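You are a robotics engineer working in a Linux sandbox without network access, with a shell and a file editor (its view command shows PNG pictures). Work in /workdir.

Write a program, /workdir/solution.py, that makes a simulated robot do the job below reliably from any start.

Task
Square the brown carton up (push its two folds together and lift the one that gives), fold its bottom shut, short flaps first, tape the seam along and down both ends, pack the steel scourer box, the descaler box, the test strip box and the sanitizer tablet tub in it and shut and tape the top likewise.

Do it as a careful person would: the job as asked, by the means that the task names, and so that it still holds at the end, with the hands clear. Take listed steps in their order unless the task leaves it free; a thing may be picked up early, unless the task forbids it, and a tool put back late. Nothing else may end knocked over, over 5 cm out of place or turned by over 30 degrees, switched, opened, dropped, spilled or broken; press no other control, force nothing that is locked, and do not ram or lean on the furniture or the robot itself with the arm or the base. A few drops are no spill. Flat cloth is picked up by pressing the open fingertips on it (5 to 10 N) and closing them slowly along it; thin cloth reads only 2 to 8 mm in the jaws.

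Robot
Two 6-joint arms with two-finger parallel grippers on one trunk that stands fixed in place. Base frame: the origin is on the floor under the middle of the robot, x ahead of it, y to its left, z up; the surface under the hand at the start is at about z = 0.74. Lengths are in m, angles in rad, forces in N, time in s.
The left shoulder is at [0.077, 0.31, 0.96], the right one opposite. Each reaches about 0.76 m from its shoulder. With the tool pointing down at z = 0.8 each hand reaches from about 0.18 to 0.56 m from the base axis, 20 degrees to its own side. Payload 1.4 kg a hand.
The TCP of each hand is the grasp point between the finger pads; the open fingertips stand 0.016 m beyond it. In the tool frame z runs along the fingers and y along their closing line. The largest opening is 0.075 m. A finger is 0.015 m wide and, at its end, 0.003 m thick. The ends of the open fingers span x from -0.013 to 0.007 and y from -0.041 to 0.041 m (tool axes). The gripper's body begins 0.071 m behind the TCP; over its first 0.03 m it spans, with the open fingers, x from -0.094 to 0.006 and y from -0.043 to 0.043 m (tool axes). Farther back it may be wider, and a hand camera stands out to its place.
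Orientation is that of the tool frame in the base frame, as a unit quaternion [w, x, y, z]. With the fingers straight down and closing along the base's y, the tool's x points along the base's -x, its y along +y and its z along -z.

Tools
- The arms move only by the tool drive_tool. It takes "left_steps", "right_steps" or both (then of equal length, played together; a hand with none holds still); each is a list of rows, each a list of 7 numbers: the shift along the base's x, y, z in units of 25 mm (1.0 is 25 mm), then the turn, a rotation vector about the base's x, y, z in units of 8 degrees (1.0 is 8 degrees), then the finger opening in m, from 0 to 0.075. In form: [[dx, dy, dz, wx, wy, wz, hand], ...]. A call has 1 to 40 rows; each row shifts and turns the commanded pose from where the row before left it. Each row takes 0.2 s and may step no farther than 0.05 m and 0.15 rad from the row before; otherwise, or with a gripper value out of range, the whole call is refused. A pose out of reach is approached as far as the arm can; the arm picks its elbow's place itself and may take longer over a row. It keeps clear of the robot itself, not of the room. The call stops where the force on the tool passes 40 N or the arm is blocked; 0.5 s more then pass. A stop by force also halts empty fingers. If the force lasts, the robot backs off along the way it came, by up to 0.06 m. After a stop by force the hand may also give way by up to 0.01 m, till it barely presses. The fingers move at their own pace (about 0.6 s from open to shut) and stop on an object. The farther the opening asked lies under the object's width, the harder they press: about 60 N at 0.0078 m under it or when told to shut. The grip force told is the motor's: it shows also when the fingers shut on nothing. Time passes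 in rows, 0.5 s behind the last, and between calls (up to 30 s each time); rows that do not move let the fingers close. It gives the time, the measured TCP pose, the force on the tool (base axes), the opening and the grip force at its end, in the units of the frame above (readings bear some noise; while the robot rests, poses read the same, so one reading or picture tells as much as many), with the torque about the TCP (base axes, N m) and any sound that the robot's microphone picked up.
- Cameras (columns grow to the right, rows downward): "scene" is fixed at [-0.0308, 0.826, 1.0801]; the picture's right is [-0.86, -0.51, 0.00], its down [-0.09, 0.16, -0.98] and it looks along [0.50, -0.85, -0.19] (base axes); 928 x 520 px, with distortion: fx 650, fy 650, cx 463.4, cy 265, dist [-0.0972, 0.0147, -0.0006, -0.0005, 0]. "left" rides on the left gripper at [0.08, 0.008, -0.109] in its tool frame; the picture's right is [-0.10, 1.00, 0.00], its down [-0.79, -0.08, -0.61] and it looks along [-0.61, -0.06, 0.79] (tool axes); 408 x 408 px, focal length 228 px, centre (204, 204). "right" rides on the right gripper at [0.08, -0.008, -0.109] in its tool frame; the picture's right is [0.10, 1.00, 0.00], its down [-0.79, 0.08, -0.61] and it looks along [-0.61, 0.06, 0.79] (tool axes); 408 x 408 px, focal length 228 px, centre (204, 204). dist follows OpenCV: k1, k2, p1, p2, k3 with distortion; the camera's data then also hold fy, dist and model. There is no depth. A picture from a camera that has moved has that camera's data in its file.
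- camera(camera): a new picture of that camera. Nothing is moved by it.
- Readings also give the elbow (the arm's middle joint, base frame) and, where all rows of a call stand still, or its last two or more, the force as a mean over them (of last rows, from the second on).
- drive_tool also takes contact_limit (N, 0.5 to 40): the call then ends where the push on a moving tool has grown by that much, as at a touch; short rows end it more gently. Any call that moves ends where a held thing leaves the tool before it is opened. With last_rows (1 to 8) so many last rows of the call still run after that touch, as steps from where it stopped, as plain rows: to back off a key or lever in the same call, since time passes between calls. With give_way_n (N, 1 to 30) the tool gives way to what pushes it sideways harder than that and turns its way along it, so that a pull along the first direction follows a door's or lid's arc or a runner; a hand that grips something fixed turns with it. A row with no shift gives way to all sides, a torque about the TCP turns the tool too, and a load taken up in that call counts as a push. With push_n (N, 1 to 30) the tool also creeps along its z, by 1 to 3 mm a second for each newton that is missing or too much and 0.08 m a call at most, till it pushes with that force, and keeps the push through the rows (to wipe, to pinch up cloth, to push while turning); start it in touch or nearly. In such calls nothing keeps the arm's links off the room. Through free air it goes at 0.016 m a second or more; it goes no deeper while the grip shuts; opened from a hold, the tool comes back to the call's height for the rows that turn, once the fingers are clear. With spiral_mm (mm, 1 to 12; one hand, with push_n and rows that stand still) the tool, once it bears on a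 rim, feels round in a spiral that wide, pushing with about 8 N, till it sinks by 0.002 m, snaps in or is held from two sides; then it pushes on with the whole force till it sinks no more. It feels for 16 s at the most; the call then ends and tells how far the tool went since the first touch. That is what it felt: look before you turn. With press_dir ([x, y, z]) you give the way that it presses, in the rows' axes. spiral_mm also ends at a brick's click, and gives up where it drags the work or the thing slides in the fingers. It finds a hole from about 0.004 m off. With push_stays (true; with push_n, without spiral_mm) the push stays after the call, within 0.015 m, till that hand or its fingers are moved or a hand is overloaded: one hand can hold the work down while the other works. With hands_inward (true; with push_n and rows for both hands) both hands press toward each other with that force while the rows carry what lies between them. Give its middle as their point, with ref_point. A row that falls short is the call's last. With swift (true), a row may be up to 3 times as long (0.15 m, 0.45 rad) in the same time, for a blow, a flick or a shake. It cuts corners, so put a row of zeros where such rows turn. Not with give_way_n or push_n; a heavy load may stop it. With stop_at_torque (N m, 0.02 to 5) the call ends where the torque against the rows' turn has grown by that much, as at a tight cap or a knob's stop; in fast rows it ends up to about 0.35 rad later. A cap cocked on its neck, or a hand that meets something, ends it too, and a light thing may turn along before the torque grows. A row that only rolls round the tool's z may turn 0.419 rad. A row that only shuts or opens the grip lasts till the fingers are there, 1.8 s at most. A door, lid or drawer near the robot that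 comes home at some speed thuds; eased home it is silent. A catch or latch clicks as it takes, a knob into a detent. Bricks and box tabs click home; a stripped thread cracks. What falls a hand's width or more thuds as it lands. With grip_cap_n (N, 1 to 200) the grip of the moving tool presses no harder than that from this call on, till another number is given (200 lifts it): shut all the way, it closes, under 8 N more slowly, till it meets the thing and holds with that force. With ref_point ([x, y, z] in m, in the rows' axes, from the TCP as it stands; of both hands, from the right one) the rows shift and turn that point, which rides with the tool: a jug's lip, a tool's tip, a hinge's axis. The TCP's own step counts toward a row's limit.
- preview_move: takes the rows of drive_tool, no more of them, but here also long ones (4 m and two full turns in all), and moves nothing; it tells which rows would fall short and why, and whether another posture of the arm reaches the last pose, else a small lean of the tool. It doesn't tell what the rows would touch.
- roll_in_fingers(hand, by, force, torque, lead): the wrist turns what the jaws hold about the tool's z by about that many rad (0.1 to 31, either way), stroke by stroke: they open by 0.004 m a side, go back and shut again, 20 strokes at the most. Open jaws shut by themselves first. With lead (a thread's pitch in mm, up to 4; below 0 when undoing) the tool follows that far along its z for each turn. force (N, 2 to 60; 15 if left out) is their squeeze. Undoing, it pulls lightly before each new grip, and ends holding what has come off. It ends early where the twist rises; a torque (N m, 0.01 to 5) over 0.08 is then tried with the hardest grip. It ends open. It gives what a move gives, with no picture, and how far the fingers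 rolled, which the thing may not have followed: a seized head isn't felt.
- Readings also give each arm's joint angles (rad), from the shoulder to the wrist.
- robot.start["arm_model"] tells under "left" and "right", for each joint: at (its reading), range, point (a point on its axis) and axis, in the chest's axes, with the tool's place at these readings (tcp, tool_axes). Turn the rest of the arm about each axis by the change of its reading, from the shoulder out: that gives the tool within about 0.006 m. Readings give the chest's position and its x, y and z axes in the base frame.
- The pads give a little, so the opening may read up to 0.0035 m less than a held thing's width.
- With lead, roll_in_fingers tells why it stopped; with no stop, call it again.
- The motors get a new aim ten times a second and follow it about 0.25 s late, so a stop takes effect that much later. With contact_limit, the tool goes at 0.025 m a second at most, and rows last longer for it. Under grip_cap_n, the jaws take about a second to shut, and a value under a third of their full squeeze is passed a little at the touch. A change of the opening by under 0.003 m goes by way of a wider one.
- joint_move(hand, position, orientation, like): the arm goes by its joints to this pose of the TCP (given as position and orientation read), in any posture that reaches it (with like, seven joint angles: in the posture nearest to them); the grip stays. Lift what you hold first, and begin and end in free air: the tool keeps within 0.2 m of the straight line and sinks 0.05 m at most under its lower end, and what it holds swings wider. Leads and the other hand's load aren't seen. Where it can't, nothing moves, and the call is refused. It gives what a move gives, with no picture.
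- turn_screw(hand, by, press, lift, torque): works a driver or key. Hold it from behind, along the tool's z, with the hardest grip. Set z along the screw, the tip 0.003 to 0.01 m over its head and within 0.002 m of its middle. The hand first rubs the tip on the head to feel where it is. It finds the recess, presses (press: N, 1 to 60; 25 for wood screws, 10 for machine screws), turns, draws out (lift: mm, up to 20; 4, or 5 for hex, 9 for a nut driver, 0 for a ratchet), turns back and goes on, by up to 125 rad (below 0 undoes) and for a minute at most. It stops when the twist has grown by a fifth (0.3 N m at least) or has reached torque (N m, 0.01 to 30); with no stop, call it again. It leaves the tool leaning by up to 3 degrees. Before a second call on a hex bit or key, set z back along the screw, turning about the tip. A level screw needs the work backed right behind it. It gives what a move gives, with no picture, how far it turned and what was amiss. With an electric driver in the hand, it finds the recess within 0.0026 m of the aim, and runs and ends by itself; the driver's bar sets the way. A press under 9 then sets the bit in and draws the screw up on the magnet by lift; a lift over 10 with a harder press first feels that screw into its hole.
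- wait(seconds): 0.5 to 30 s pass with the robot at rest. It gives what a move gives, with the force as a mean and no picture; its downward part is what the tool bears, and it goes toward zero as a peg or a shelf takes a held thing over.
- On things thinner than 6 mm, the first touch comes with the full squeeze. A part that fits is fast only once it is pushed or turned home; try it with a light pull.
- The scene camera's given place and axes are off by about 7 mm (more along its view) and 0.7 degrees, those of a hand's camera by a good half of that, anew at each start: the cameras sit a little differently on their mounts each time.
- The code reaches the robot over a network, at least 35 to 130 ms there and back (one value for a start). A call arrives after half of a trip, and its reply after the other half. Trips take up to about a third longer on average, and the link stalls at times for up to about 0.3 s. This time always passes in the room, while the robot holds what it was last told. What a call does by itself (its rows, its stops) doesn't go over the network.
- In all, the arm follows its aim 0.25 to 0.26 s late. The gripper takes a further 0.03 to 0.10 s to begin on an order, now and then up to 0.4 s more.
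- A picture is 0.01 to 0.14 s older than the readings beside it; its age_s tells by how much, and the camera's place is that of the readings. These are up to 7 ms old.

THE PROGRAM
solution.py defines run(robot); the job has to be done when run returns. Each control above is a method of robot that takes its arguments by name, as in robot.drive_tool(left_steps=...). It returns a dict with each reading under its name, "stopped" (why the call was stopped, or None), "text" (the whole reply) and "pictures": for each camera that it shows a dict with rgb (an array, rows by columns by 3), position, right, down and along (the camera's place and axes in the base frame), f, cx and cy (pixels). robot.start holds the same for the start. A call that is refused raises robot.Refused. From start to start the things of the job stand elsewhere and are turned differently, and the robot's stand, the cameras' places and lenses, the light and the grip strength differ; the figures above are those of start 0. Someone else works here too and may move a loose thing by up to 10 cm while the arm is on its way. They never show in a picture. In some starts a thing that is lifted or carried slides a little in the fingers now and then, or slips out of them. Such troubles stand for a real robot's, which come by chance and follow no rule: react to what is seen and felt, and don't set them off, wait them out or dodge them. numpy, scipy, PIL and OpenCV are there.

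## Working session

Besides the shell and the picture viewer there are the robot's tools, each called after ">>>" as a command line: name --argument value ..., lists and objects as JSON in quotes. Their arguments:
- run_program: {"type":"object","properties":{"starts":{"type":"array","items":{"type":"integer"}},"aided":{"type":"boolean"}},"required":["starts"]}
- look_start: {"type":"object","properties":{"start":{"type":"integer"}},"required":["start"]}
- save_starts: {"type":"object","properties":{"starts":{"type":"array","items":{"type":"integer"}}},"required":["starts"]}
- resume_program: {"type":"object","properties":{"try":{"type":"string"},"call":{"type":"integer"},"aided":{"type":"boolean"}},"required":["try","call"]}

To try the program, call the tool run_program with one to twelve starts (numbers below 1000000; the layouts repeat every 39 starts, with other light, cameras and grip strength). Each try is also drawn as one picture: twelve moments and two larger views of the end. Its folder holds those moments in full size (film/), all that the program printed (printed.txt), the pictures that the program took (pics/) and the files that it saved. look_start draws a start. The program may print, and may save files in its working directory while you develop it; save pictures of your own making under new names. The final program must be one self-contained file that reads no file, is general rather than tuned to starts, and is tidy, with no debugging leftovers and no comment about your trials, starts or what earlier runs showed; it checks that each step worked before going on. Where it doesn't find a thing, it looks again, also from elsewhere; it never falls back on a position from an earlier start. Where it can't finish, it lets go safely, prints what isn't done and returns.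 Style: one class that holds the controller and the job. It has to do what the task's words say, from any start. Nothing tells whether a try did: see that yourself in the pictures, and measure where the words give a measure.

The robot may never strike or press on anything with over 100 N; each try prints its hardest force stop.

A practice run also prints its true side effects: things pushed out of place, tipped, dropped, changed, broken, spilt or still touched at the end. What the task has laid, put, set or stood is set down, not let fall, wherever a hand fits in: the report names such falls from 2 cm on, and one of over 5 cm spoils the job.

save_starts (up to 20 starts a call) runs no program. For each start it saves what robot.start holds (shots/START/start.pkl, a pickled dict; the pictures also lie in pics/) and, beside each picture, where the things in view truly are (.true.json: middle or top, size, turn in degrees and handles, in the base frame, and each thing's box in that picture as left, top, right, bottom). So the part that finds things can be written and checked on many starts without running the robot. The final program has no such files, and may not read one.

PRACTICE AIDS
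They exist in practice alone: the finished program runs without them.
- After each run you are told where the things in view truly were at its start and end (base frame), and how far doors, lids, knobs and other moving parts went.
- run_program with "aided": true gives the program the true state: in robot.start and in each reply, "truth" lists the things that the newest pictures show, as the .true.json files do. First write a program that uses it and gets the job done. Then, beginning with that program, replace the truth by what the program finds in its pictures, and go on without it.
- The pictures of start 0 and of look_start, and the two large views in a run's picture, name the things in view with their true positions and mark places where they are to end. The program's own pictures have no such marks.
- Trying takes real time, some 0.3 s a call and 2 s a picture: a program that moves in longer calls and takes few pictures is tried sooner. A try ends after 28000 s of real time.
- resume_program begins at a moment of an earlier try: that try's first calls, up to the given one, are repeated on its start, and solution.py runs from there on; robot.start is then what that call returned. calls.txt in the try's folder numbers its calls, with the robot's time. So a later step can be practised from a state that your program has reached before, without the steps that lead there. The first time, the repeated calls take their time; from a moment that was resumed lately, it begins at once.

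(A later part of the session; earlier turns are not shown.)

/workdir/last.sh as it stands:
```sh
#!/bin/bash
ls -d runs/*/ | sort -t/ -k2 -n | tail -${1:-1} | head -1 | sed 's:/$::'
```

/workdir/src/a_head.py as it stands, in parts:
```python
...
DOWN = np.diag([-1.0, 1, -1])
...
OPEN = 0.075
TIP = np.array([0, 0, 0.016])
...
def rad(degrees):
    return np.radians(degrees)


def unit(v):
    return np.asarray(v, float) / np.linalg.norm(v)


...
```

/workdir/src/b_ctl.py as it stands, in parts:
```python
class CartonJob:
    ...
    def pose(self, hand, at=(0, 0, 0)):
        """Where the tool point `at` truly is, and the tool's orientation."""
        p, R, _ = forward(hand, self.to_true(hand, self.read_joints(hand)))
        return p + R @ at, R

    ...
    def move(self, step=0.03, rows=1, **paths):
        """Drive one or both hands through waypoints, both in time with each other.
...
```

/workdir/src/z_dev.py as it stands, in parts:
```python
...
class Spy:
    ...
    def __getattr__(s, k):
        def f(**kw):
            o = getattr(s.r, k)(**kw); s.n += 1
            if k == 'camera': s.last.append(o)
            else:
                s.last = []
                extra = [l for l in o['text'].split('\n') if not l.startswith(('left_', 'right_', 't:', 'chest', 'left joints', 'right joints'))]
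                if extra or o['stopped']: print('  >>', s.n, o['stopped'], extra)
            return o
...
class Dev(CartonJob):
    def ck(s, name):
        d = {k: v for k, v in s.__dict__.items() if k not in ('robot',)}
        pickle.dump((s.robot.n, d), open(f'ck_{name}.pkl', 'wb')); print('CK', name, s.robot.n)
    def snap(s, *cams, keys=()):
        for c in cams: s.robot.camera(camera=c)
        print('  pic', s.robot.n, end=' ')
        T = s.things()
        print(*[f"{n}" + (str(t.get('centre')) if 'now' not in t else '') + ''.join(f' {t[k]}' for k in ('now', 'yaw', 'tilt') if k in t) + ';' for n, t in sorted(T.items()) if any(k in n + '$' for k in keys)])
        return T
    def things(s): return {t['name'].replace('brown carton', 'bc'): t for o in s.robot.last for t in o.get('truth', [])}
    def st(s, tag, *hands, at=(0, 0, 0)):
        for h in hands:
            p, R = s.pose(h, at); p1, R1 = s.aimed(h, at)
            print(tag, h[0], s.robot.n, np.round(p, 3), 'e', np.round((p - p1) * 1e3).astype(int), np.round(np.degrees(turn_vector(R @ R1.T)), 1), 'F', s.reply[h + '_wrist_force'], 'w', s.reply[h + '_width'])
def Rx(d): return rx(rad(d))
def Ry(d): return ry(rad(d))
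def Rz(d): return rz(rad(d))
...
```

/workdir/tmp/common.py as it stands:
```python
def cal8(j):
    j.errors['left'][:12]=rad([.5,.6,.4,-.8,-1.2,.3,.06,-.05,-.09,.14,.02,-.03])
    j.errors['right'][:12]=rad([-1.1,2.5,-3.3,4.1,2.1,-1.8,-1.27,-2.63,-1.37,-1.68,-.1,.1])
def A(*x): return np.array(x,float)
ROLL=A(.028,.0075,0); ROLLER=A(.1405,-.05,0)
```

View /workdir/tmp/a.png

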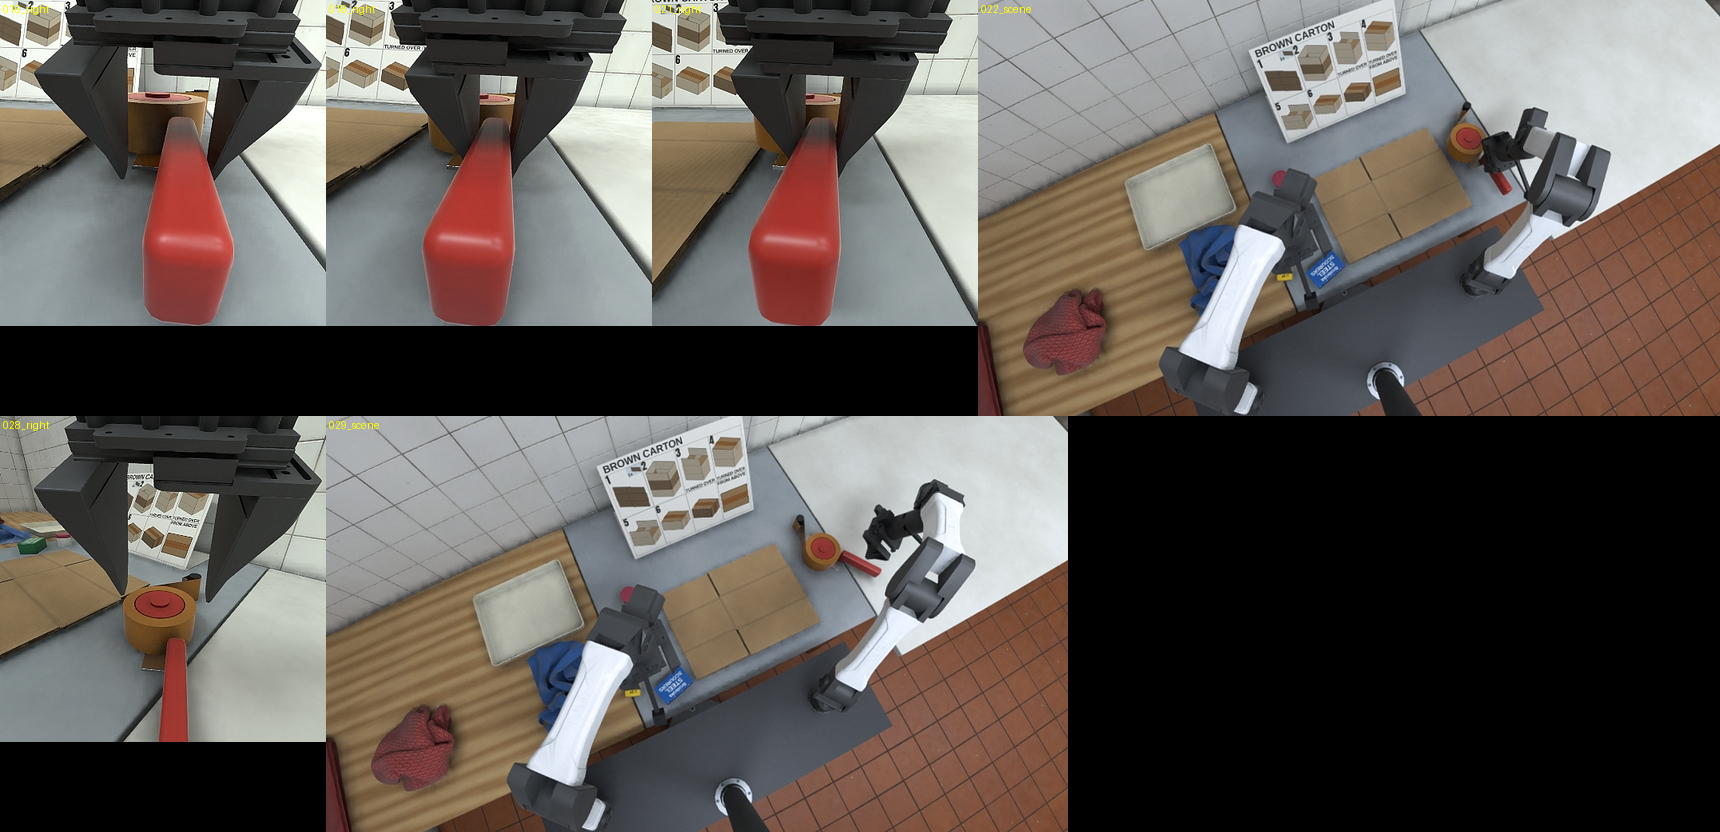

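```bash
cd /workdir; cat tmp/common.py - <<'E' | ./b.sh
RESUME=('018_start8','gunturned')
def script(j):
    RL=Rx(-25)@Ry(-22)@DOWN; RR=Rx(22)@Ry(-12)@DOWN; OT=A(0,-.0375,.016); x=.37
    j.move(right=dict(p=[x,-.48,.85],R=RR,w=OPEN,at=OT),left=dict(p=[x,-.03,.88],R=RL,w=0,at=TIP))
    j.move(right=dict(p=[x,-.478,.76],at=OT),left=dict(p=[x,-.034,.765],at=TIP))
    j.move(right=dict(p=[x,-.478,.738],at=OT),left=dict(p=[x,-.034,.74],at=TIP,F=[0,-3,-8]),step=.006); j.st('t','right',at=OT); j.st('t','left',at=TIP)
    z0=j.pose('right',OT)[0][2]+.002
    j.move(right=dict(p=[x,-.452,z0],at=OT),step=.005); j.st('t','right',at=OT)
    j.move(right=dict(F=[0,24,0],at=OT),left=dict(F=[0,-19,-10],at=TIP)); j.st('sq','right',at=OT); j.st('t','left',at=TIP)
    yb=j.pose('right',OT)[0][1]+.17-.003
    def arc(th,sh=0): a=rad(th); return A(x,yb-.17*np.cos(a)-sh,z0+.17*np.sin(a)-.004)
    def diag(th): a=rad(th); return unit([0,.24+.17*np.cos(a),-.17*np.sin(a)])
    for seg in (((4,24),(11,19),(22,13)),((35,10),(50,8),(65,7),(80,6))):
        j.move(right=[dict(p=arc(t),at=OT,F=F*diag(t)) for t,F in seg],left=[dict(F=[0,-max(0,min(19,F-4)),-8],at=TIP) for t,F in seg],step=.008)
        j.st('arc','right',at=OT); j.snap('right',keys=['left wall','back wall'])
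    j.ck('at80')
    pl=j.pose('left',TIP)[0]; sh=.09
    j.move(left=dict(p=pl+[0,0,.002],F=[0,-5,0],at=TIP))
    j.move(right=dict(p=arc(80,sh),at=OT),left=dict(p=pl+[0,-sh,.002],at=TIP),step=.01); j.snap('right',keys=['left wall','back wall']); j.st('sh','right',at=OT); j.st('t','left',at=TIP)
    j.move(right=dict(p=arc(95,sh),at=OT,F=[0,2,-6]),left=dict(F=[0,-2,0],at=TIP),step=.008); j.snap('right',keys=['left wall','back wall'])
    j.move(left=[dict(p=pl+[0,-sh+.04,.06],at=TIP,F=[0,0,0]),dict(p=pl+[-.05,.13,.2],at=TIP)])
    j.ck('at95')
    for ts in ((105,120),(135,150)):
        j.move(right=[dict(p=arc(t,sh),at=OT) for t in ts],step=.008); j.st('arc','right',at=OT); j.snap('right',keys=['left wall','back wall'])
    j.snap('scene')
    j.move(right=[dict(p=arc(t,sh)+[0,-.005,.01],at=OT,F=[0,0,0]) for t in (140,120,100,80)]+[dict(p=arc(60,sh)+[0,-.05,.05],at=OT)],step=.012)
    j.snap('right','scene',keys=['left wall','bc$']); j.ck('squared')
E
```

```text
(no output)
```

>>> resume_program --try "018_start8" --call 22 --aided true

```text
start 8: the program ran to its end; ended at 75 s after 23 calls; force stops 1, the hardest at 40 N; side effects: none; picture: runs/019_start8/film.png
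truly, at the start (base frame, m): brown carton middle [0.39, -0.165, 0.742], turned -90.0 degrees; steel scourer box middle [0.263, 0.018, 0.762], turned 106.0 degrees; brown carton inside top [0.34, -0.165, 0.828], turned -90.0 degrees; descaler box middle [0.454, 0.034, 0.758], turned -130.0 degrees; test strip box middle [0.321, 0.119, 0.753], turned -21.0 degrees; sanitizer tablet tub middle [0.557, 0.027, 0.762], turned -147.0 degrees; brown carton front bottom flap middle [0.291, -0.165, 0.742], turned to 0.0 degrees (shut 90.0, open 0.0); brown carton left bottom flap middle [0.295, -0.13, 0.749], turned to 0.0 degrees (shut 90.0, open 0.0); brown carton back bottom flap middle [0.291, -0.335, 0.752], turned to 0.0 degrees (shut 90.0, open 0.0); brown carton left wall middle [0.39, -0.13, 0.749], turned to 2.0 degrees (shut 90.0, open 0.0); brown carton back wall middle [0.39, -0.335, 0.752], turned to 178.0 degrees (shut 90.0, open 0.0); brown carton front top flap middle [0.489, -0.165, 0.742], turned to 0.0 degrees (shut 90.0, open 0.0); brown carton left top flap middle [0.485, -0.13, 0.749], turned to 0.0 degrees (shut 90.0, open 0.0); brown carton back top flap middle [0.489, -0.335, 0.752], turned to 0.0 degrees (shut 90.0, open 0.0); blue tea towel middle [0.382, 0.302, 0.764], its own corners [[0.32, 0.398, 0.742], [0.338, 0.267, 0.741], [0.362, 0.2, 0.742], [0.518, 0.381, 0.742]], 27% lying open; red tape gun middle [0.399, -0.54, 0.769], turned 0.0 degrees
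truly, at the end (base frame, m): brown carton middle [0.378, 0.013, 0.742], turned -88.0 degrees; steel scourer box middle [0.273, 0.181, 0.762], turned 92.0 degrees; brown carton inside top [0.329, 0.012, 0.829], turned -88.0 degrees; descaler box middle [0.474, 0.164, 0.758], turned -178.0 degrees; test strip box middle [0.337, 0.18, 0.753], turned -57.0 degrees; sanitizer tablet tub middle [0.557, 0.027, 0.762], turned -147.0 degrees; brown carton left bottom flap middle [0.283, 0.046, 0.748], turned to 0.3 degrees (shut 90.0, open 0.0); brown carton left wall middle [0.377, 0.049, 0.749], turned to 2.0 degrees (shut 90.0, open 0.0); brown carton front bottom flap middle [0.28, 0.011, 0.742], turned to -0.1 degrees (shut 90.0, open 0.0); red tape gun middle [0.414, -0.589, 0.769], turned 35.0 degrees; brown carton left top flap middle [0.472, 0.051, 0.749], turned to 0.1 degrees (shut 90.0, open 0.0); blue tea towel middle [0.382, 0.302, 0.764], its own corners [[0.32, 0.398, 0.742], [0.338, 0.267, 0.741], [0.362, 0.2, 0.742], [0.518, 0.381, 0.742]], 27% lying open; brown carton front top flap middle [0.477, 0.016, 0.742], turned to 0.1 degrees (shut 90.0, open 0.0); brown carton back bottom flap middle [0.284, -0.159, 0.751], turned to 0.5 degrees (shut 90.0, open 0.0); brown carton right wall middle [0.384, -0.192, 0.745], turned to 2.0 degrees (shut 90.0, open 0.0); brown carton back wall middle [0.383, -0.156, 0.752], turned to 178.0 degrees (shut 90.0, open 0.0)
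truly, parts that move: brown carton front bottom flap turns from 90 (shut) to 0 (open) degrees: 0 at the start, -0.1 to 0.3 on the way, -0.1 at the end; brown carton left bottom flap turns from 90 (shut) to 0 (open) degrees: 0 at the start, 0 to 0.3 on the way, 0.3 at the end; brown carton back bottom flap turns from 90 (shut) to 0 (open) degrees: 0 at the start, 0 to 0.5 on the way, 0.5 at the end; brown carton left wall turns from 90 (shut) to 0 (open) degrees: 2 at the start, 2 to 2.1 on the way, 2 at the end; brown carton back wall turns from 90 (shut) to 0 (open) degrees: 178 at the start, 177.9 to 178 on the way, 178 at the end; brown carton front top flap turns from 90 (shut) to 0 (open) degrees: 0 at the start, 0 to 0.5 on the way, 0.1 at the end; brown carton left top flap turns from 90 (shut) to 0 (open) degrees: 0 at the start, -0.2 to 0.1 on the way, 0.1 at the end; brown carton back top flap turns from 90 (shut) to 0 (open) degrees: 0 at the start, 0 to 0 on the way, 0 at the end
t r 27 [ 0.375 -0.477  0.745] e [5 1 7] [-0.1 -1.4  0.7] F [-1.8, 1.1, 6.1] w 0.0744
t l 27 [ 0.358 -0.027  0.738] e [-12   7  -2] [1.5 2.2 0.2] F [-1.5, 6.7, 16.5] w 0.0
t r 28 [ 0.377 -0.461  0.747] e [ 7 -9  0] [-1.5 -1.8  0.5] F [2.2, -5.1, 0.9] w 0.0749
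sq r 29 [ 0.369 -0.432  0.746] e [-1 20 -1] [ 3.8 -0.4  0.7] F [0.4, -21.9, -1.2] w 0.0751
t l 29 [ 0.357 -0.032  0.74 ] e [-13   2   0] [ 0.7  2.2 -0.3] F [-0.4, 21.9, 18.0] w 0.0
arc r 30 [ 0.392 -0.427  0.811] e [22 -4  4] [ 0.6 -5.1  1. ] F [1.2, -14.6, 0.6] w 0.0749
  pic 31 bc back wall 178.0; bc left wall 2.0;
arc r 32 [ 0.391 -0.33   0.927] e [ 21 -35  17] [-6.1 -6.8  0.3] F [0.6, -18.1, 12.0] w 0.0749
  pic 33 bc back wall 177.9; bc left wall 2.1;
CK at80 33
  >> 35 stopped in row 8 (left hand): the force on the tool passed its limit at 40 N (the readings are from after the stop); the commanded pose is now the measured one ['stops so far: 1, the hardest at 40 N', 'stopped in row 8 (left hand): the force on the tool passed its limit at 40 N (the readings are from after the stop); the commanded pose is now the measured one']
  pic 36 bc back wall 177.9; bc left wall 2.1;
sh r 36 [ 0.365 -0.351  0.907] e [0 0 0] [0. 0. 0.] F [2.8, -3.9, 1.4] w 0.0749
t l 36 [ 0.36  -0.038  0.739] e [0 0 0] [0. 0. 0.] F [0.5, -2.1, -0.3] w 0.0
  >> 37 None ['stops so far: 1, the hardest at 40 N']
  pic 38 bc back wall 177.9; bc left wall 2.1;
  >> 39 None ['stops so far: 1, the hardest at 40 N']
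CK at95 39
  >> 40 None ['stops so far: 1, the hardest at 40 N']
arc r 40 [ 0.36  -0.261  0.879] e [-10   9 -11] [0.4 2.8 0.2] F [3.5, -2.2, 0.6] w 0.0749
  pic 41 bc back wall 177.9; bc left wall 2.1;
  >> 42 None ['stops so far: 1, the hardest at 40 N']
arc r 42 [ 0.356 -0.209  0.831] e [-14  -1   3] [1.  2.7 0. ] F [-2.8, -15.6, 12.9] w 0.0751
  pic 43 bc back wall 178.0; bc left wall 2.0;
  pic 44 
  >> 45 None ['stops so far: 1, the hardest at 40 N']
  pic 47 bc[0.378, 0.013, 0.742] -88.0 0; bc left wall 2.0;
CK squared 47
```

```bash
cd /workdir; d=$(./last.sh); cat $d/printed.txt; tail -3 $d/calls.txt
```

```text
t r 27 [ 0.375 -0.477  0.745] e [5 1 7] [-0.1 -1.4  0.7] F [-1.8, 1.1, 6.1] w 0.0744
t l 27 [ 0.358 -0.027  0.738] e [-12   7  -2] [1.5 2.2 0.2] F [-1.5, 6.7, 16.5] w 0.0
t r 28 [ 0.377 -0.461  0.747] e [ 7 -9  0] [-1.5 -1.8  0.5] F [2.2, -5.1, 0.9] w 0.0749
sq r 29 [ 0.369 -0.432  0.746] e [-1 20 -1] [ 3.8 -0.4  0.7] F [0.4, -21.9, -1.2] w 0.0751
t l 29 [ 0.357 -0.032  0.74 ] e [-13   2   0] [ 0.7  2.2 -0.3] F [-0.4, 21.9, 18.0] w 0.0
arc r 30 [ 0.392 -0.427  0.811] e [22 -4  4] [ 0.6 -5.1  1. ] F [1.2, -14.6, 0.6] w 0.0749
  pic 31 bc back wall 178.0; bc left wall 2.0;
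arc r 32 [ 0.391 -0.33   0.927] e [ 21 -35  17] [-6.1 -6.8  0.3] F [0.6, -18.1, 12.0] w 0.0749
  pic 33 bc back wall 177.9; bc left wall 2.1;
CK at80 33
  >> 35 stopped in row 8 (left hand): the force on the tool passed its limit at 40 N (the readings are from after the stop); the commanded pose is now the measured one ['stops so far: 1, the hardest at 40 N', 'stopped in row 8 (left hand): the force on the tool passed its limit at 40 N (the readings are from after the stop); the commanded pose is now the measured one']
  pic 36 bc back wall 177.9; bc left wall 2.1;
sh r 36 [ 0.365 -0.351  0.907] e [0 0 0] [0. 0. 0.] F [2.8, -3.9, 1.4] w 0.0749
t l 36 [ 0.36  -0.038  0.739] e [0 0 0] [0. 0. 0.] F [0.5, -2.1, -0.3] w 0.0
  >> 37 None ['stops so far: 1, the hardest at 40 N']
  pic 38 bc back wall 177.9; bc left wall 2.1;
  >> 39 None ['stops so far: 1, the hardest at 40 N']
CK at95 39
  >> 40 None ['stops so far: 1, the hardest at 40 N']
arc r 40 [ 0.36  -0.261  0.879] e [-10   9 -11] [0.4 2.8 0.2] F [3.5, -2.2, 0.6] w 0.0749
  pic 41 bc back wall 177.9; bc left wall 2.1;
  >> 42 None ['stops so far: 1, the hardest at 40 N']
arc r 42 [ 0.356 -0.209  0.831] e [-14  -1   3] [1.  2.7 0. ] F [-2.8, -15.6, 12.9] w 0.0751
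  pic 43 bc back wall 178.0; bc left wall 2.0;
  pic 44 
  >> 45 None ['stops so far: 1, the hardest at 40 N']
  pic 47 bc[0.378, 0.013, 0.742] -88.0 0; bc left wall 2.0;
CK squared 47
43 74.7 s drive_tool
44 74.8 s camera
45 74.9 s camera
```

```bash
cd /workdir; sed -i "s/'chest', 'left joints'/'chest', 'stops so far', 'stopped in', 'left joints'/" src/z_dev.py; cat tmp/common.py - <<'E' | ./b.sh
RESUME=('018_start8','gunturned')
def script(j):
    OT=A(0,-.0375,.016); x=.375
    def L(lean): return Rx(-lean)@Ry(-22)@DOWN
    VR=dict(c12=(Rx(12)@Ry(-12)@DOWN,0,TIP),c5=(Rx(5)@Ry(-12)@DOWN,0,TIP),c20=(Rx(20)@Ry(-12)@DOWN,0,TIP),pad12=(Rx(11)@Ry(-12)@DOWN,OPEN,OT),edge=(Rx(2)@Ry(-12)@Rz(-90)@DOWN,0,A(.003,0,.016)))
    yA=-.045
    for name,ll in (('c12',14),('c12',30),('c5',14),('c20',14),('pad12',14),('edge',14)):
        RR,w,at=VR[name]; print(name,ll)
        j.move(right=dict(p=[x,yA-.435,.8],R=RR,w=w,at=at),left=dict(p=[x,yA+.014,.81],R=L(ll),w=0,at=TIP))
        j.move(right=dict(p=[x,yA-.435,.76],at=at),left=dict(p=[x,yA+.014,.76],at=TIP))
        j.move(right=dict(p=[x,yA-.435,.738],at=at),left=dict(p=[x,yA+.012,.74],at=TIP,F=[0,-2,-8]),step=.006)
        z0=j.pose('right',at)[0][2]+.001
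        j.move(right=dict(p=[x,yA-.41,z0],at=at),step=.005)
        for F in (11,15,20,25):
            j.move(right=dict(F=[0,F,0],at=at),left=dict(F=[0,-F*.6,-8],at=TIP))
            j.move(right=dict(p=[x,yA-.409,z0+.025],at=at),step=.005); j.move(right={},rows=3); print(F,j.reply['right_wrist_force'],np.round(j.pose('right',at)[0]-[0,0,z0],3),end=''); T=j.snap('right',keys=['back wall'])
            j.move(right=dict(F=[0,3,0],at=at),left=dict(F=[0,-2,-8],at=TIP)); j.move(right=dict(p=[x,yA-.41,z0],at=at),step=.008)
            if T['bc back wall']['now']<175: break
        j.move(right=[dict(p=[x,yA-.425,z0],at=at,F=[0,0,0]),dict(p=[x,yA-.43,.8],at=at)],left=dict(p=[x,yA+.014,.81],at=TIP,F=[0,0,0]))
        T=j.snap('right'); yA=T['bc back wall']['centre'][1]+.29; print(T['bc back wall']['centre'])
E
```

```text
(no output)
```

>>> resume_program --try "018_start8" --call 24 --aided true

```text
start 8: the program ran to its end; ended at 285 s after 180 calls; force stops 1, the hardest at 40 N; side effects: none; picture: runs/020_start8/film.png
truly, at the start (base frame, m): brown carton middle [0.39, -0.165, 0.742], turned -90.0 degrees; steel scourer box middle [0.263, 0.018, 0.762], turned 106.0 degrees; brown carton inside top [0.34, -0.165, 0.828], turned -90.0 degrees; descaler box middle [0.454, 0.034, 0.758], turned -130.0 degrees; test strip box middle [0.321, 0.119, 0.753], turned -21.0 degrees; sanitizer tablet tub middle [0.557, 0.027, 0.762], turned -147.0 degrees; brown carton front bottom flap middle [0.291, -0.165, 0.742], turned to 0.0 degrees (shut 90.0, open 0.0); brown carton left bottom flap middle [0.295, -0.13, 0.749], turned to 0.0 degrees (shut 90.0, open 0.0); brown carton back bottom flap middle [0.291, -0.335, 0.752], turned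 to 0.0 degrees (shut 90.0, open 0.0); brown carton left wall middle [0.39, -0.13, 0.749], turned to 2.0 degrees (shut 90.0, open 0.0); brown carton back wall middle [0.39, -0.335, 0.752], turned to 178.0 degrees (shut 90.0, open 0.0); brown carton front top flap middle [0.489, -0.165, 0.742], turned to 0.0 degrees (shut 90.0, open 0.0); brown carton left top flap middle [0.485, -0.13, 0.749], turned to 0.0 degrees (shut 90.0, open 0.0); brown carton back top flap middle [0.489, -0.335, 0.752], turned to 0.0 degrees (shut 90.0, open 0.0); blue tea towel middle [0.382, 0.302, 0.764], its own corners [[0.32, 0.398, 0.742], [0.338, 0.267, 0.741], [0.362, 0.2, 0.742], [0.518, 0.381, 0.742]], 27% lying open; red tape gun middle [0.399, -0.54, 0.769], turned 0.0 degrees
truly, at the end (base frame, m): brown carton middle [0.368, -0.096, 0.742], turned -94.0 degrees; steel scourer box middle [0.265, 0.079, 0.762], turned 85.0 degrees; brown carton inside top [0.319, -0.093, 0.828], turned -94.0 degrees; descaler box middle [0.456, 0.066, 0.758], turned -140.0 degrees; test strip box middle [0.325, 0.129, 0.753], turned -34.0 degrees; sanitizer tablet tub middle [0.557, 0.027, 0.762], turned -147.0 degrees; brown carton left wall middle [0.371, -0.061, 0.749], turned to 2.0 degrees (shut 90.0, open 0.0); brown carton left bottom flap middle [0.276, -0.054, 0.748], turned to 0.2 degrees (shut 90.0, open 0.0); brown carton left top flap middle [0.466, -0.068, 0.748], turned to 0.3 degrees (shut 90.0, open 0.0); red tape gun middle [0.418, -0.598, 0.769], turned 32.0 degrees; brown carton front bottom flap middle [0.27, -0.089, 0.742], turned to 0.0 degrees (shut 90.0, open 0.0); brown carton back wall middle [0.357, -0.266, 0.752], turned to 178.0 degrees (shut 90.0, open 0.0);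 brown carton front top flap middle [0.467, -0.103, 0.742], turned to 0.0 degrees (shut 90.0, open 0.0); brown carton back top flap middle [0.455, -0.273, 0.751], turned to 0.4 degrees (shut 90.0, open 0.0); brown carton back bottom flap middle [0.258, -0.259, 0.751], turned to 0.4 degrees (shut 90.0, open 0.0); blue tea towel middle [0.382, 0.302, 0.764], its own corners [[0.32, 0.398, 0.742], [0.338, 0.267, 0.741], [0.362, 0.2, 0.742], [0.518, 0.381, 0.742]], 27% lying open
truly, parts that move: brown carton front bottom flap turns from 90 (shut) to 0 (open) degrees: 0 at the start, 0 to 0.1 on the way, 0 at the end; brown carton left bottom flap turns from 90 (shut) to 0 (open) degrees: 0 at the start, 0 to 0.3 on the way, 0.2 at the end; brown carton back bottom flap turns from 90 (shut) to 0 (open) degrees: 0 at the start, 0 to 0.5 on the way, 0.4 at the end; brown carton left wall turns from 90 (shut) to 0 (open) degrees: 2 at the start, 2 to 2 on the way, 2 at the end; brown carton back wall turns from 90 (shut) to 0 (open) degrees: 178 at the start, 178 to 178 on the way, 178 at the end; brown carton front top flap turns from 90 (shut) to 0 (open) degrees: 0 at the start, 0 to 0.1 on the way, 0 at the end; brown carton left top flap turns from 90 (shut) to 0 (open) degrees: 0 at the start, 0 to 0.3 on the way, 0.3 at the end; brown carton back top flap turns from 90 (shut) to 0 (open) degrees: 0 at the start, 0 to 0.5 on the way, 0.4 at the end
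c12 14
11 [-0.6, -9.4, -3.3] [ 0.374 -0.438  0.024]  pic 32 bc back wall 178.0;
15 [0.3, -1.5, -3.1] [ 0.345 -0.366  0.036]  pic 38 bc back wall 178.0;
20 [0.2, -1.2, -3.4] [ 0.335 -0.34   0.046]  pic 44 bc back wall 178.0;
25 [0.0, -0.8, -0.6] [ 0.325 -0.315  0.058]  pic 50 bc back wall 178.0;
  pic 54 
[0.4, -0.39, 0.752]
c12 30
11 [-1.0, -0.7, -2.2] [ 0.354 -0.437  0.031]  pic 62 bc back wall 178.0;
  >> 65 stopped in row 5 (left hand): the force on the tool passed its limit at 40 N (the readings are from after the stop); the commanded pose is now the measured one []
15 [-4.1, 4.7, 0.6] [ 0.375 -0.511  0.028]  pic 68 bc back wall 178.0;
20 [0.5, -1.4, -1.6] [ 0.356 -0.415  0.065]  pic 74 bc back wall 178.0;
25 [0.4, -0.6, -2.2] [ 0.364 -0.401  0.068]  pic 80 bc back wall 178.0;
  pic 84 
[0.395, -0.367, 0.752]
c5 14
11 [-0.3, -6.9, -3.2] [ 0.367 -0.463  0.02 ]  pic 92 bc back wall 178.0;
15 [0.5, -12.2, -2.1] [ 0.365 -0.462  0.023]  pic 98 bc back wall 178.0;
20 [0.0, -15.5, -1.9] [ 0.363 -0.46   0.023]  pic 104 bc back wall 178.0;
25 [1.7, -21.6, -2.9] [ 0.364 -0.457  0.024]  pic 110 bc back wall 178.0;
  pic 114 
[0.384, -0.341, 0.752]
c20 14
11 [1.4, -8.2, -2.0] [ 0.369 -0.438  0.027]  pic 122 bc back wall 178.0;
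15 [0.0, -11.1, -1.5] [ 0.367 -0.436  0.027]  pic 128 bc back wall 178.0;
20 [1.8, -15.1, -2.2] [ 0.366 -0.433  0.028]  pic 134 bc back wall 178.0;
25 [0.8, -20.7, -0.9] [ 0.365 -0.432  0.031]  pic 140 bc back wall 178.0;
  pic 144 
[0.38, -0.316, 0.752]
pad12 14
11 [0.6, -7.3, -2.0] [ 0.366 -0.409  0.021]  pic 152 bc back wall 178.0;
15 [1.2, -9.4, -2.7] [ 0.365 -0.408  0.023]  pic 158 bc back wall 178.0;
20 [0.3, -14.8, -2.3] [ 0.364 -0.406  0.021]  pic 164 bc back wall 178.0;
25 [0.6, -18.2, -1.9] [ 0.363 -0.405  0.023]  pic 170 bc back wall 178.0;
  pic 174 
[0.363, -0.291, 0.752]
edge 14
11 [0.8, -7.6, -2.9] [ 0.366 -0.391  0.023]  pic 182 bc back wall 178.0;
15 [0.0, -10.8, -2.2] [ 0.365 -0.389  0.025]  pic 188 bc back wall 178.0;
20 [0.4, -15.3, -1.6] [ 0.364 -0.387  0.025]  pic 194 bc back wall 178.0;
25 [0.8, -20.9, -1.3] [ 0.363 -0.385  0.026]  pic 200 bc back wall 178.0;
  pic 204 
[0.357, -0.266, 0.752]
```

```bash
cd /workdir; d=$(./last.sh); tail -3 $d/calls.txt
```

```text
202 282.9 s drive_tool
203 285.1 s drive_tool
204 285.1 s camera
```

```bash
cd /workdir; for r in 009 010 011 012 013 014 015; do echo "== $r"; grep -i -B3 -A2 'block' runs/${r}_start8/printed.txt | cut -c1-260 | head -12; done; diff <(cat dev/kin.py dev/bot1.py) runs/015_start8/solution.py | grep '^>' | tail -16 | cut -c3-; head -12 runs/015_start8/printed.txt
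```

```text
== 009
== 010
== 011
 l 12.7 [ 0.36  -0.035  0.752] e [1 4 6] [ 0.8 -0.1  0.3] F [1.3, 19.3, 5.8] w 0.0 
 r 12.7 [ 0.345 -0.455  0.752] e [-5  5  0] [1.1 1.5 0.8] F [-2.4, -17.5, 2.9] w 0.0 
     bc back wall[0.39, -0.32, 0.752] now=178.0; bc left wall[0.394, -0.115, 0.749] now=2.0;
  >> ['stops so far: 1', 'stopped in row 3 (left hand): the arm was blocked (hand on something outside); the commanded pose is now the measured one']
 l 14.4 [ 0.361 -0.026  0.757] e [0 0 0] [0. 0. 0.] F [-0.3, 2.0, 1.0] w 0.0 stopped in row 3 (left hand): the arm was blocked (hand on something outside); the commanded pose is now the measured one
 r 14.4 [ 0.344 -0.456  0.754] e [0 0 0] [0. 0. 0.] F [-0.2, -2.6, 2.1] w 0.0 stopped in row 3 (left hand): the arm was blocked (hand on something outside); the commanded pose is now the measured one
     bc back wall[0.39, -0.321, 0.752] now=178.0; bc left wall[0.394, -0.116, 0.749] now=2.0;
  >> ['stops so far: 1']
== 012
== 013
== 014
 l 17.0 [ 0.355 -0.03   0.754] e [-8  8  2] [1.9 2.  0.8] F [-2.4, 23.3, 21.4] w 0.0 
 r 17.0 [ 0.352 -0.418  0.782] e [-7 15 -3] [2.5 1.3 0.3] F [0.7, -31.4, -1.7] w 0.0751 
     bc left wall[0.394, -0.112, 0.75] now=2.7;
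  >> ['stops so far: 1', 'stopped in row 2 (right hand): the arm was blocked (hand on something outside); the commanded pose is now the measured one']
 l 18.4 [ 0.348 -0.018  0.756] e [0 0 0] [0. 0. 0.] F [-0.4, 1.7, 0.5] w 0.0 stopped in row 2 (right hand): the arm was blocked (hand on something outside); the commanded pose is now the measured one
 r 18.4 [ 0.35  -0.411  0.783] e [0 0 0] [0. 0. 0.] F [0.5, -3.7, 0.1] w 0.0749 stopped in row 2 (right hand): the arm was blocked (hand on something outside); the commanded pose is now the measured one
     bc left wall[0.394, -0.112, 0.751] now=3.4;
== 015
    def tip(y,z): return np.array([.355,y,z])-off
    b.go(right=(tip(-.475,.84),RR,.075),left=([.36,-.02,.90],RL,0),tag='-')
    b.go(right=(tip(-.475,.765),),left=([.355,-.03,.78],RL,0),tag='-')
    b.go(right=(tip(-.475,.745),),left=([.355,-.03,.754],RL,0,[0,0,-12]),v=.01,tag='-')
    z0=(b.pose('right')[0]+b.pose('right')[1]@np.array([0,-.0375,.016]))[2]+.003
    b.go(right=(tip(-.448,z0),),v=.005,tag='-')
    for F in (8,16,26):
        b.go(right=(None,None,None,[0,F,0]),left=(None,None,0,[0,-min(18,F-6),-12]),tag='-')
    for th,F in ((4,26),(7,26),(11,20),(16,12),(22,6),(30,4),(40,3)):
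        a=np.radians(th)
        b.go(right=(tip(-.44+.17*(1-np.cos(a)),z0+.17*np.sin(a)-.006),None,None,[0,F,0]),left=(None,None,0,[0,-max(0,min(18,F-6)),-8]),v=.006)
        b.snap('right'); b.truth('left wall')
    b.snap('left','scene')
    b.go(right=(tip(-.46,.86),None,None,[0,0,0])); b.snap('right'); b.truth('left wall')
    robot.wait(seconds=5); b.snap('right'); b.truth('left wall')
    b.save()
 l 14.0 [ 0.355 -0.03   0.754] e [-8  8  2] [1.8 1.8 0.8] F [-4.0, 22.3, 17.7] w 0.0 
 r 14.0 [ 0.352 -0.41   0.788] e [0 6 1] [ 1.4 -0.6  0.6] F [1.6, -23.7, 0.4] w 0.0751 
     bc left wall[0.394, -0.111, 0.755] now=6.2;
 l 15.0 [ 0.355 -0.03   0.754] e [-8  8  2] [1.7 1.9 0.8] F [-3.0, 22.2, 17.6] w 0.0 
 r 15.0 [ 0.352 -0.409  0.797] e [1 6 3] [ 1.4 -0.6  0.4] F [0.0, -21.7, 0.4] w 0.0751 
     bc left wall[0.395, -0.11, 0.76] now=9.7;
 l 16.6 [ 0.355 -0.03   0.754] e [-8  9  2] [1.9 1.9 0.8] F [-3.6, 18.9, 18.3] w 0.0 
 r 16.6 [ 0.352 -0.407  0.809] e [3 3 4] [ 1.3 -0.4  0.2] F [-0.4, -17.5, -0.2] w 0.0751 
     bc left wall[0.395, -0.109, 0.766] now=13.9;
 l 18.5 [ 0.355 -0.03   0.754] e [-8 11  1] [2.3 2.1 0.8] F [-3.2, 13.4, 18.4] w 0.0 
 r 18.5 [ 0.352 -0.404  0.823] e [2 1 3] [ 1.1 -0.6  0. ] F [0.7, -10.9, -1.0] w 0.0749 
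     bc left wall[0.394, -0.107, 0.773] now=18.5;
```

```bash
cd /workdir; cat tmp/common.py - <<'E' | ./b.sh
RESUME=('018_start8','gunturned')
def script(j):
    OT=A(0,-.0375,.016); x=.375
    def L(lean): return Rx(-lean)@Ry(-22)@DOWN
    def pad(l): return (Rx(l)@Ry(-12)@DOWN,OPEN,OT)
    def cl(l): return (Rx(l)@Ry(-12)@DOWN,0,TIP)
    yA=-.045
    for name,(RR,w,at),ll,dz in (('pad20',pad(20),32,.003),('pad20',pad(20),32,0),('pad20',pad(20),15,.003),('pad20',pad(20),48,.003),('pad12',pad(12),32,0),('pad40',pad(40),32,.003),('c20',cl(20),32,0),('c45',cl(45),32,.003)):
        print(name,ll,dz,end=': ')
        j.move(right=dict(p=[x,yA-.43,.785],R=RR,w=w,at=at),left=dict(p=[x,yA+.014,.79],R=L(ll),w=0,at=TIP))
        j.move(right=dict(p=[x,yA-.43,.738],at=at),left=dict(p=[x,yA+.010,.74],at=TIP,F=[0,-2,-6]),step=.008)
        z0=j.pose('right',at)[0][2]+dz
        j.move(right=dict(p=[x,-.455,z0],at=at),left=dict(p=[x,-.045,.74],at=TIP,F=[0,-5,-6]),step=.005)
        j.move(right=dict(F=[0,12,0],at=at),left=dict(F=[0,-13,-6],at=TIP)); z1=j.pose('right',at)[0][2]
        j.move(right=dict(p=[x,-.455,z0+.014],at=at),step=.005)
        print('z %.0f %.0f'%((z0-dz-.74)*1e3,(z1-z0+dz)*1e3),end=' ')
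        for F in (16,20,24,28):
            ok=j.move(right=[dict(F=[0,F,0],at=at),{},{}],left=dict(F=[0,-min(F,24),-8],at=TIP))
            j.robot.camera(camera='right'); T=j.things(); print('%.0fN:%.1f'%(-j.reply['right_wrist_force'][1],180-T['bc back wall']['now']),end=' ')
            if T['bc back wall']['now']<175 or not ok: break
        print(np.round(j.pose('right',at)[0]-[0,0,z0-dz],3),np.round(j.pose('left',TIP)[0],3))
        j.move(right=dict(F=[0,2,0],at=at),left=dict(F=[0,-2,-4],at=TIP)); 
        j.move(right=[dict(p=[x,-.455,z0],at=at),dict(p=[x,-.475,z0],at=at,F=[0,0,0]),dict(p=[x,-.48,.785],at=at)],left=[{},{},dict(p=[x,-.03,.79],at=TIP,F=[0,0,0])],step=.012)
        j.robot.camera(camera='right'); yA=j.things()['bc back wall']['centre'][1]+.29
E
```

```text
(no output)
```

>>> resume_program --try "018_start8" --call 24 --aided true

```text
start 8: the program ran to its end; ended at 214 s after 128 calls; force stops 5, the hardest at 44 N; side effects: none; picture: runs/021_start8/film.png
truly, at the start (base frame, m): brown carton middle [0.39, -0.165, 0.742], turned -90.0 degrees; steel scourer box middle [0.263, 0.018, 0.762], turned 106.0 degrees; brown carton inside top [0.34, -0.165, 0.828], turned -90.0 degrees; descaler box middle [0.454, 0.034, 0.758], turned -130.0 degrees; test strip box middle [0.321, 0.119, 0.753], turned -21.0 degrees; sanitizer tablet tub middle [0.557, 0.027, 0.762], turned -147.0 degrees; brown carton front bottom flap middle [0.291, -0.165, 0.742], turned to 0.0 degrees (shut 90.0, open 0.0); brown carton left bottom flap middle [0.295, -0.13, 0.749], turned to 0.0 degrees (shut 90.0, open 0.0); brown carton back bottom flap middle [0.291, -0.335, 0.752], turned to 0.0 degrees (shut 90.0, open 0.0);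 brown carton left wall middle [0.39, -0.13, 0.749], turned to 2.0 degrees (shut 90.0, open 0.0); brown carton back wall middle [0.39, -0.335, 0.752], turned to 178.0 degrees (shut 90.0, open 0.0); brown carton front top flap middle [0.489, -0.165, 0.742], turned to 0.0 degrees (shut 90.0, open 0.0); brown carton left top flap middle [0.485, -0.13, 0.749], turned to 0.0 degrees (shut 90.0, open 0.0); brown carton back top flap middle [0.489, -0.335, 0.752], turned to 0.0 degrees (shut 90.0, open 0.0); blue tea towel middle [0.382, 0.302, 0.764], its own corners [[0.32, 0.398, 0.742], [0.338, 0.267, 0.741], [0.362, 0.2, 0.742], [0.518, 0.381, 0.742]], 27% lying open; red tape gun middle [0.399, -0.54, 0.769], turned 0.0 degrees
truly, at the end (base frame, m): brown carton middle [0.326, -0.163, 0.742], turned -99.0 degrees; steel scourer box middle [0.261, 0.163, 0.762], turned 86.0 degrees; brown carton inside top [0.277, -0.155, 0.828], turned -99.0 degrees; descaler box middle [0.461, 0.123, 0.758], turned -167.0 degrees; test strip box middle [0.343, 0.156, 0.753], turned -70.0 degrees; sanitizer tablet tub middle [0.557, 0.027, 0.762], turned -147.0 degrees; brown carton right top flap middle [0.388, -0.38, 0.745], turned to 0.3 degrees (shut 90.0, open 0.0); brown carton left wall middle [0.331, -0.128, 0.749], turned to 2.0 degrees (shut 90.0, open 0.0); brown carton back top flap middle [0.397, -0.346, 0.752], turned to 0.1 degrees (shut 90.0, open 0.0); brown carton left top flap middle [0.425, -0.143, 0.748], turned to 0.2 degrees (shut 90.0, open 0.0); brown carton right wall middle [0.294, -0.366, 0.745], turned to 2.0 degrees (shut 90.0, open 0.0); red tape gun middle [0.418, -0.646, 0.769], turned 22.0 degrees; brown carton left bottom flap middle [0.237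, -0.114, 0.749], turned to 0.1 degrees (shut 90.0, open 0.0); brown carton back wall middle [0.299, -0.331, 0.752], turned to 178.0 degrees (shut 90.0, open 0.0); brown carton front top flap middle [0.423, -0.178, 0.742], turned to 0.0 degrees (shut 90.0, open 0.0); brown carton front bottom flap middle [0.228, -0.148, 0.742], turned to 0.1 degrees (shut 90.0, open 0.0)
truly, parts that move: brown carton front bottom flap turns from 90 (shut) to 0 (open) degrees: 0 at the start, 0 to 0.1 on the way, 0.1 at the end; brown carton left bottom flap turns from 90 (shut) to 0 (open) degrees: 0 at the start, 0 to 0.1 on the way, 0.1 at the end; brown carton back bottom flap turns from 90 (shut) to 0 (open) degrees: 0 at the start, 0 to 0.2 on the way, 0.2 at the end; brown carton left wall turns from 90 (shut) to 0 (open) degrees: 2 at the start, 2 to 9.3 on the way, 2 at the end; brown carton back wall turns from 90 (shut) to 0 (open) degrees: 178 at the start, 170.8 to 178 on the way, 178 at the end; brown carton front top flap turns from 90 (shut) to 0 (open) degrees: 0 at the start, 0 to 0 on the way, 0 at the end; brown carton left top flap turns from 90 (shut) to 0 (open) degrees: 0 at the start, 0 to 0.2 on the way, 0.2 at the end; brown carton back top flap turns from 90 (shut) to 0 (open) degrees: 0 at the start, 0 to 0.4 on the way, 0.1 at the end
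pad20 32 0.003:   >> 27 stopped in row 5 (left hand): the force on the tool passed its limit at 40 N (the readings are from after the stop); the commanded pose is now the measured one []
z 5 2 15N:2.0 19N:2.0 -2N:2.0 0N:2.0 [ 0.315 -0.298  0.063] [ 0.341 -0.12   0.799]
pad20 32 0: z 5 1 15N:2.0 20N:2.0 22N:2.0 26N:2.0 [ 0.375 -0.452  0.017] [ 0.373 -0.055  0.746]
pad20 15 0.003: z 6 1 13N:2.0 18N:2.0 21N:2.0 24N:9.2 [ 0.37  -0.431  0.02 ] [ 0.36  -0.034  0.74 ]
pad20 48 0.003:   >> 75 stopped in row 4 (left hand): the force on the tool passed its limit at 40 N (the readings are from after the stop); the commanded pose is now the measured one []
z 5 3 14N:2.0 17N:2.0 21N:2.0 24N:2.0 [ 0.365 -0.428  0.014] [ 0.356 -0.023  0.745]
pad12 32 0:   >> 91 stopped in row 9 (left hand): the force on the tool passed its limit at 40 N (the readings are from after the stop); the commanded pose is now the measured one []
z 4 5 1N:2.0 2N:2.0 2N:2.0 2N:2.0 [ 0.318 -0.305  0.04 ] [ 0.352 -0.101  0.803]
pad40 32 0.003:   >> 107 stopped in row 6 (left hand): the force on the tool passed its limit at 44 N (the readings are from after the stop); the commanded pose is now the measured one []
z 5 22 -2N:2.0 1N:2.0 0N:2.0 -1N:2.0 [ 0.346 -0.33   0.087] [ 0.342 -0.016  0.785]
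c20 32 0:   >> 123 stopped in row 6 (left hand): the force on the tool passed its limit at 44 N (the readings are from after the stop); the commanded pose is now the measured one []
z 4 14 -2N:2.0 -0N:2.0 0N:2.0 -0N:2.0 [ 0.33  -0.32   0.074] [0.34  0.012 0.782]
c45 32 0.003: z 4 4 16N:2.0 18N:2.0 22N:2.0 25N:2.0 [ 0.375 -0.457  0.015] [ 0.375 -0.055  0.746]
```

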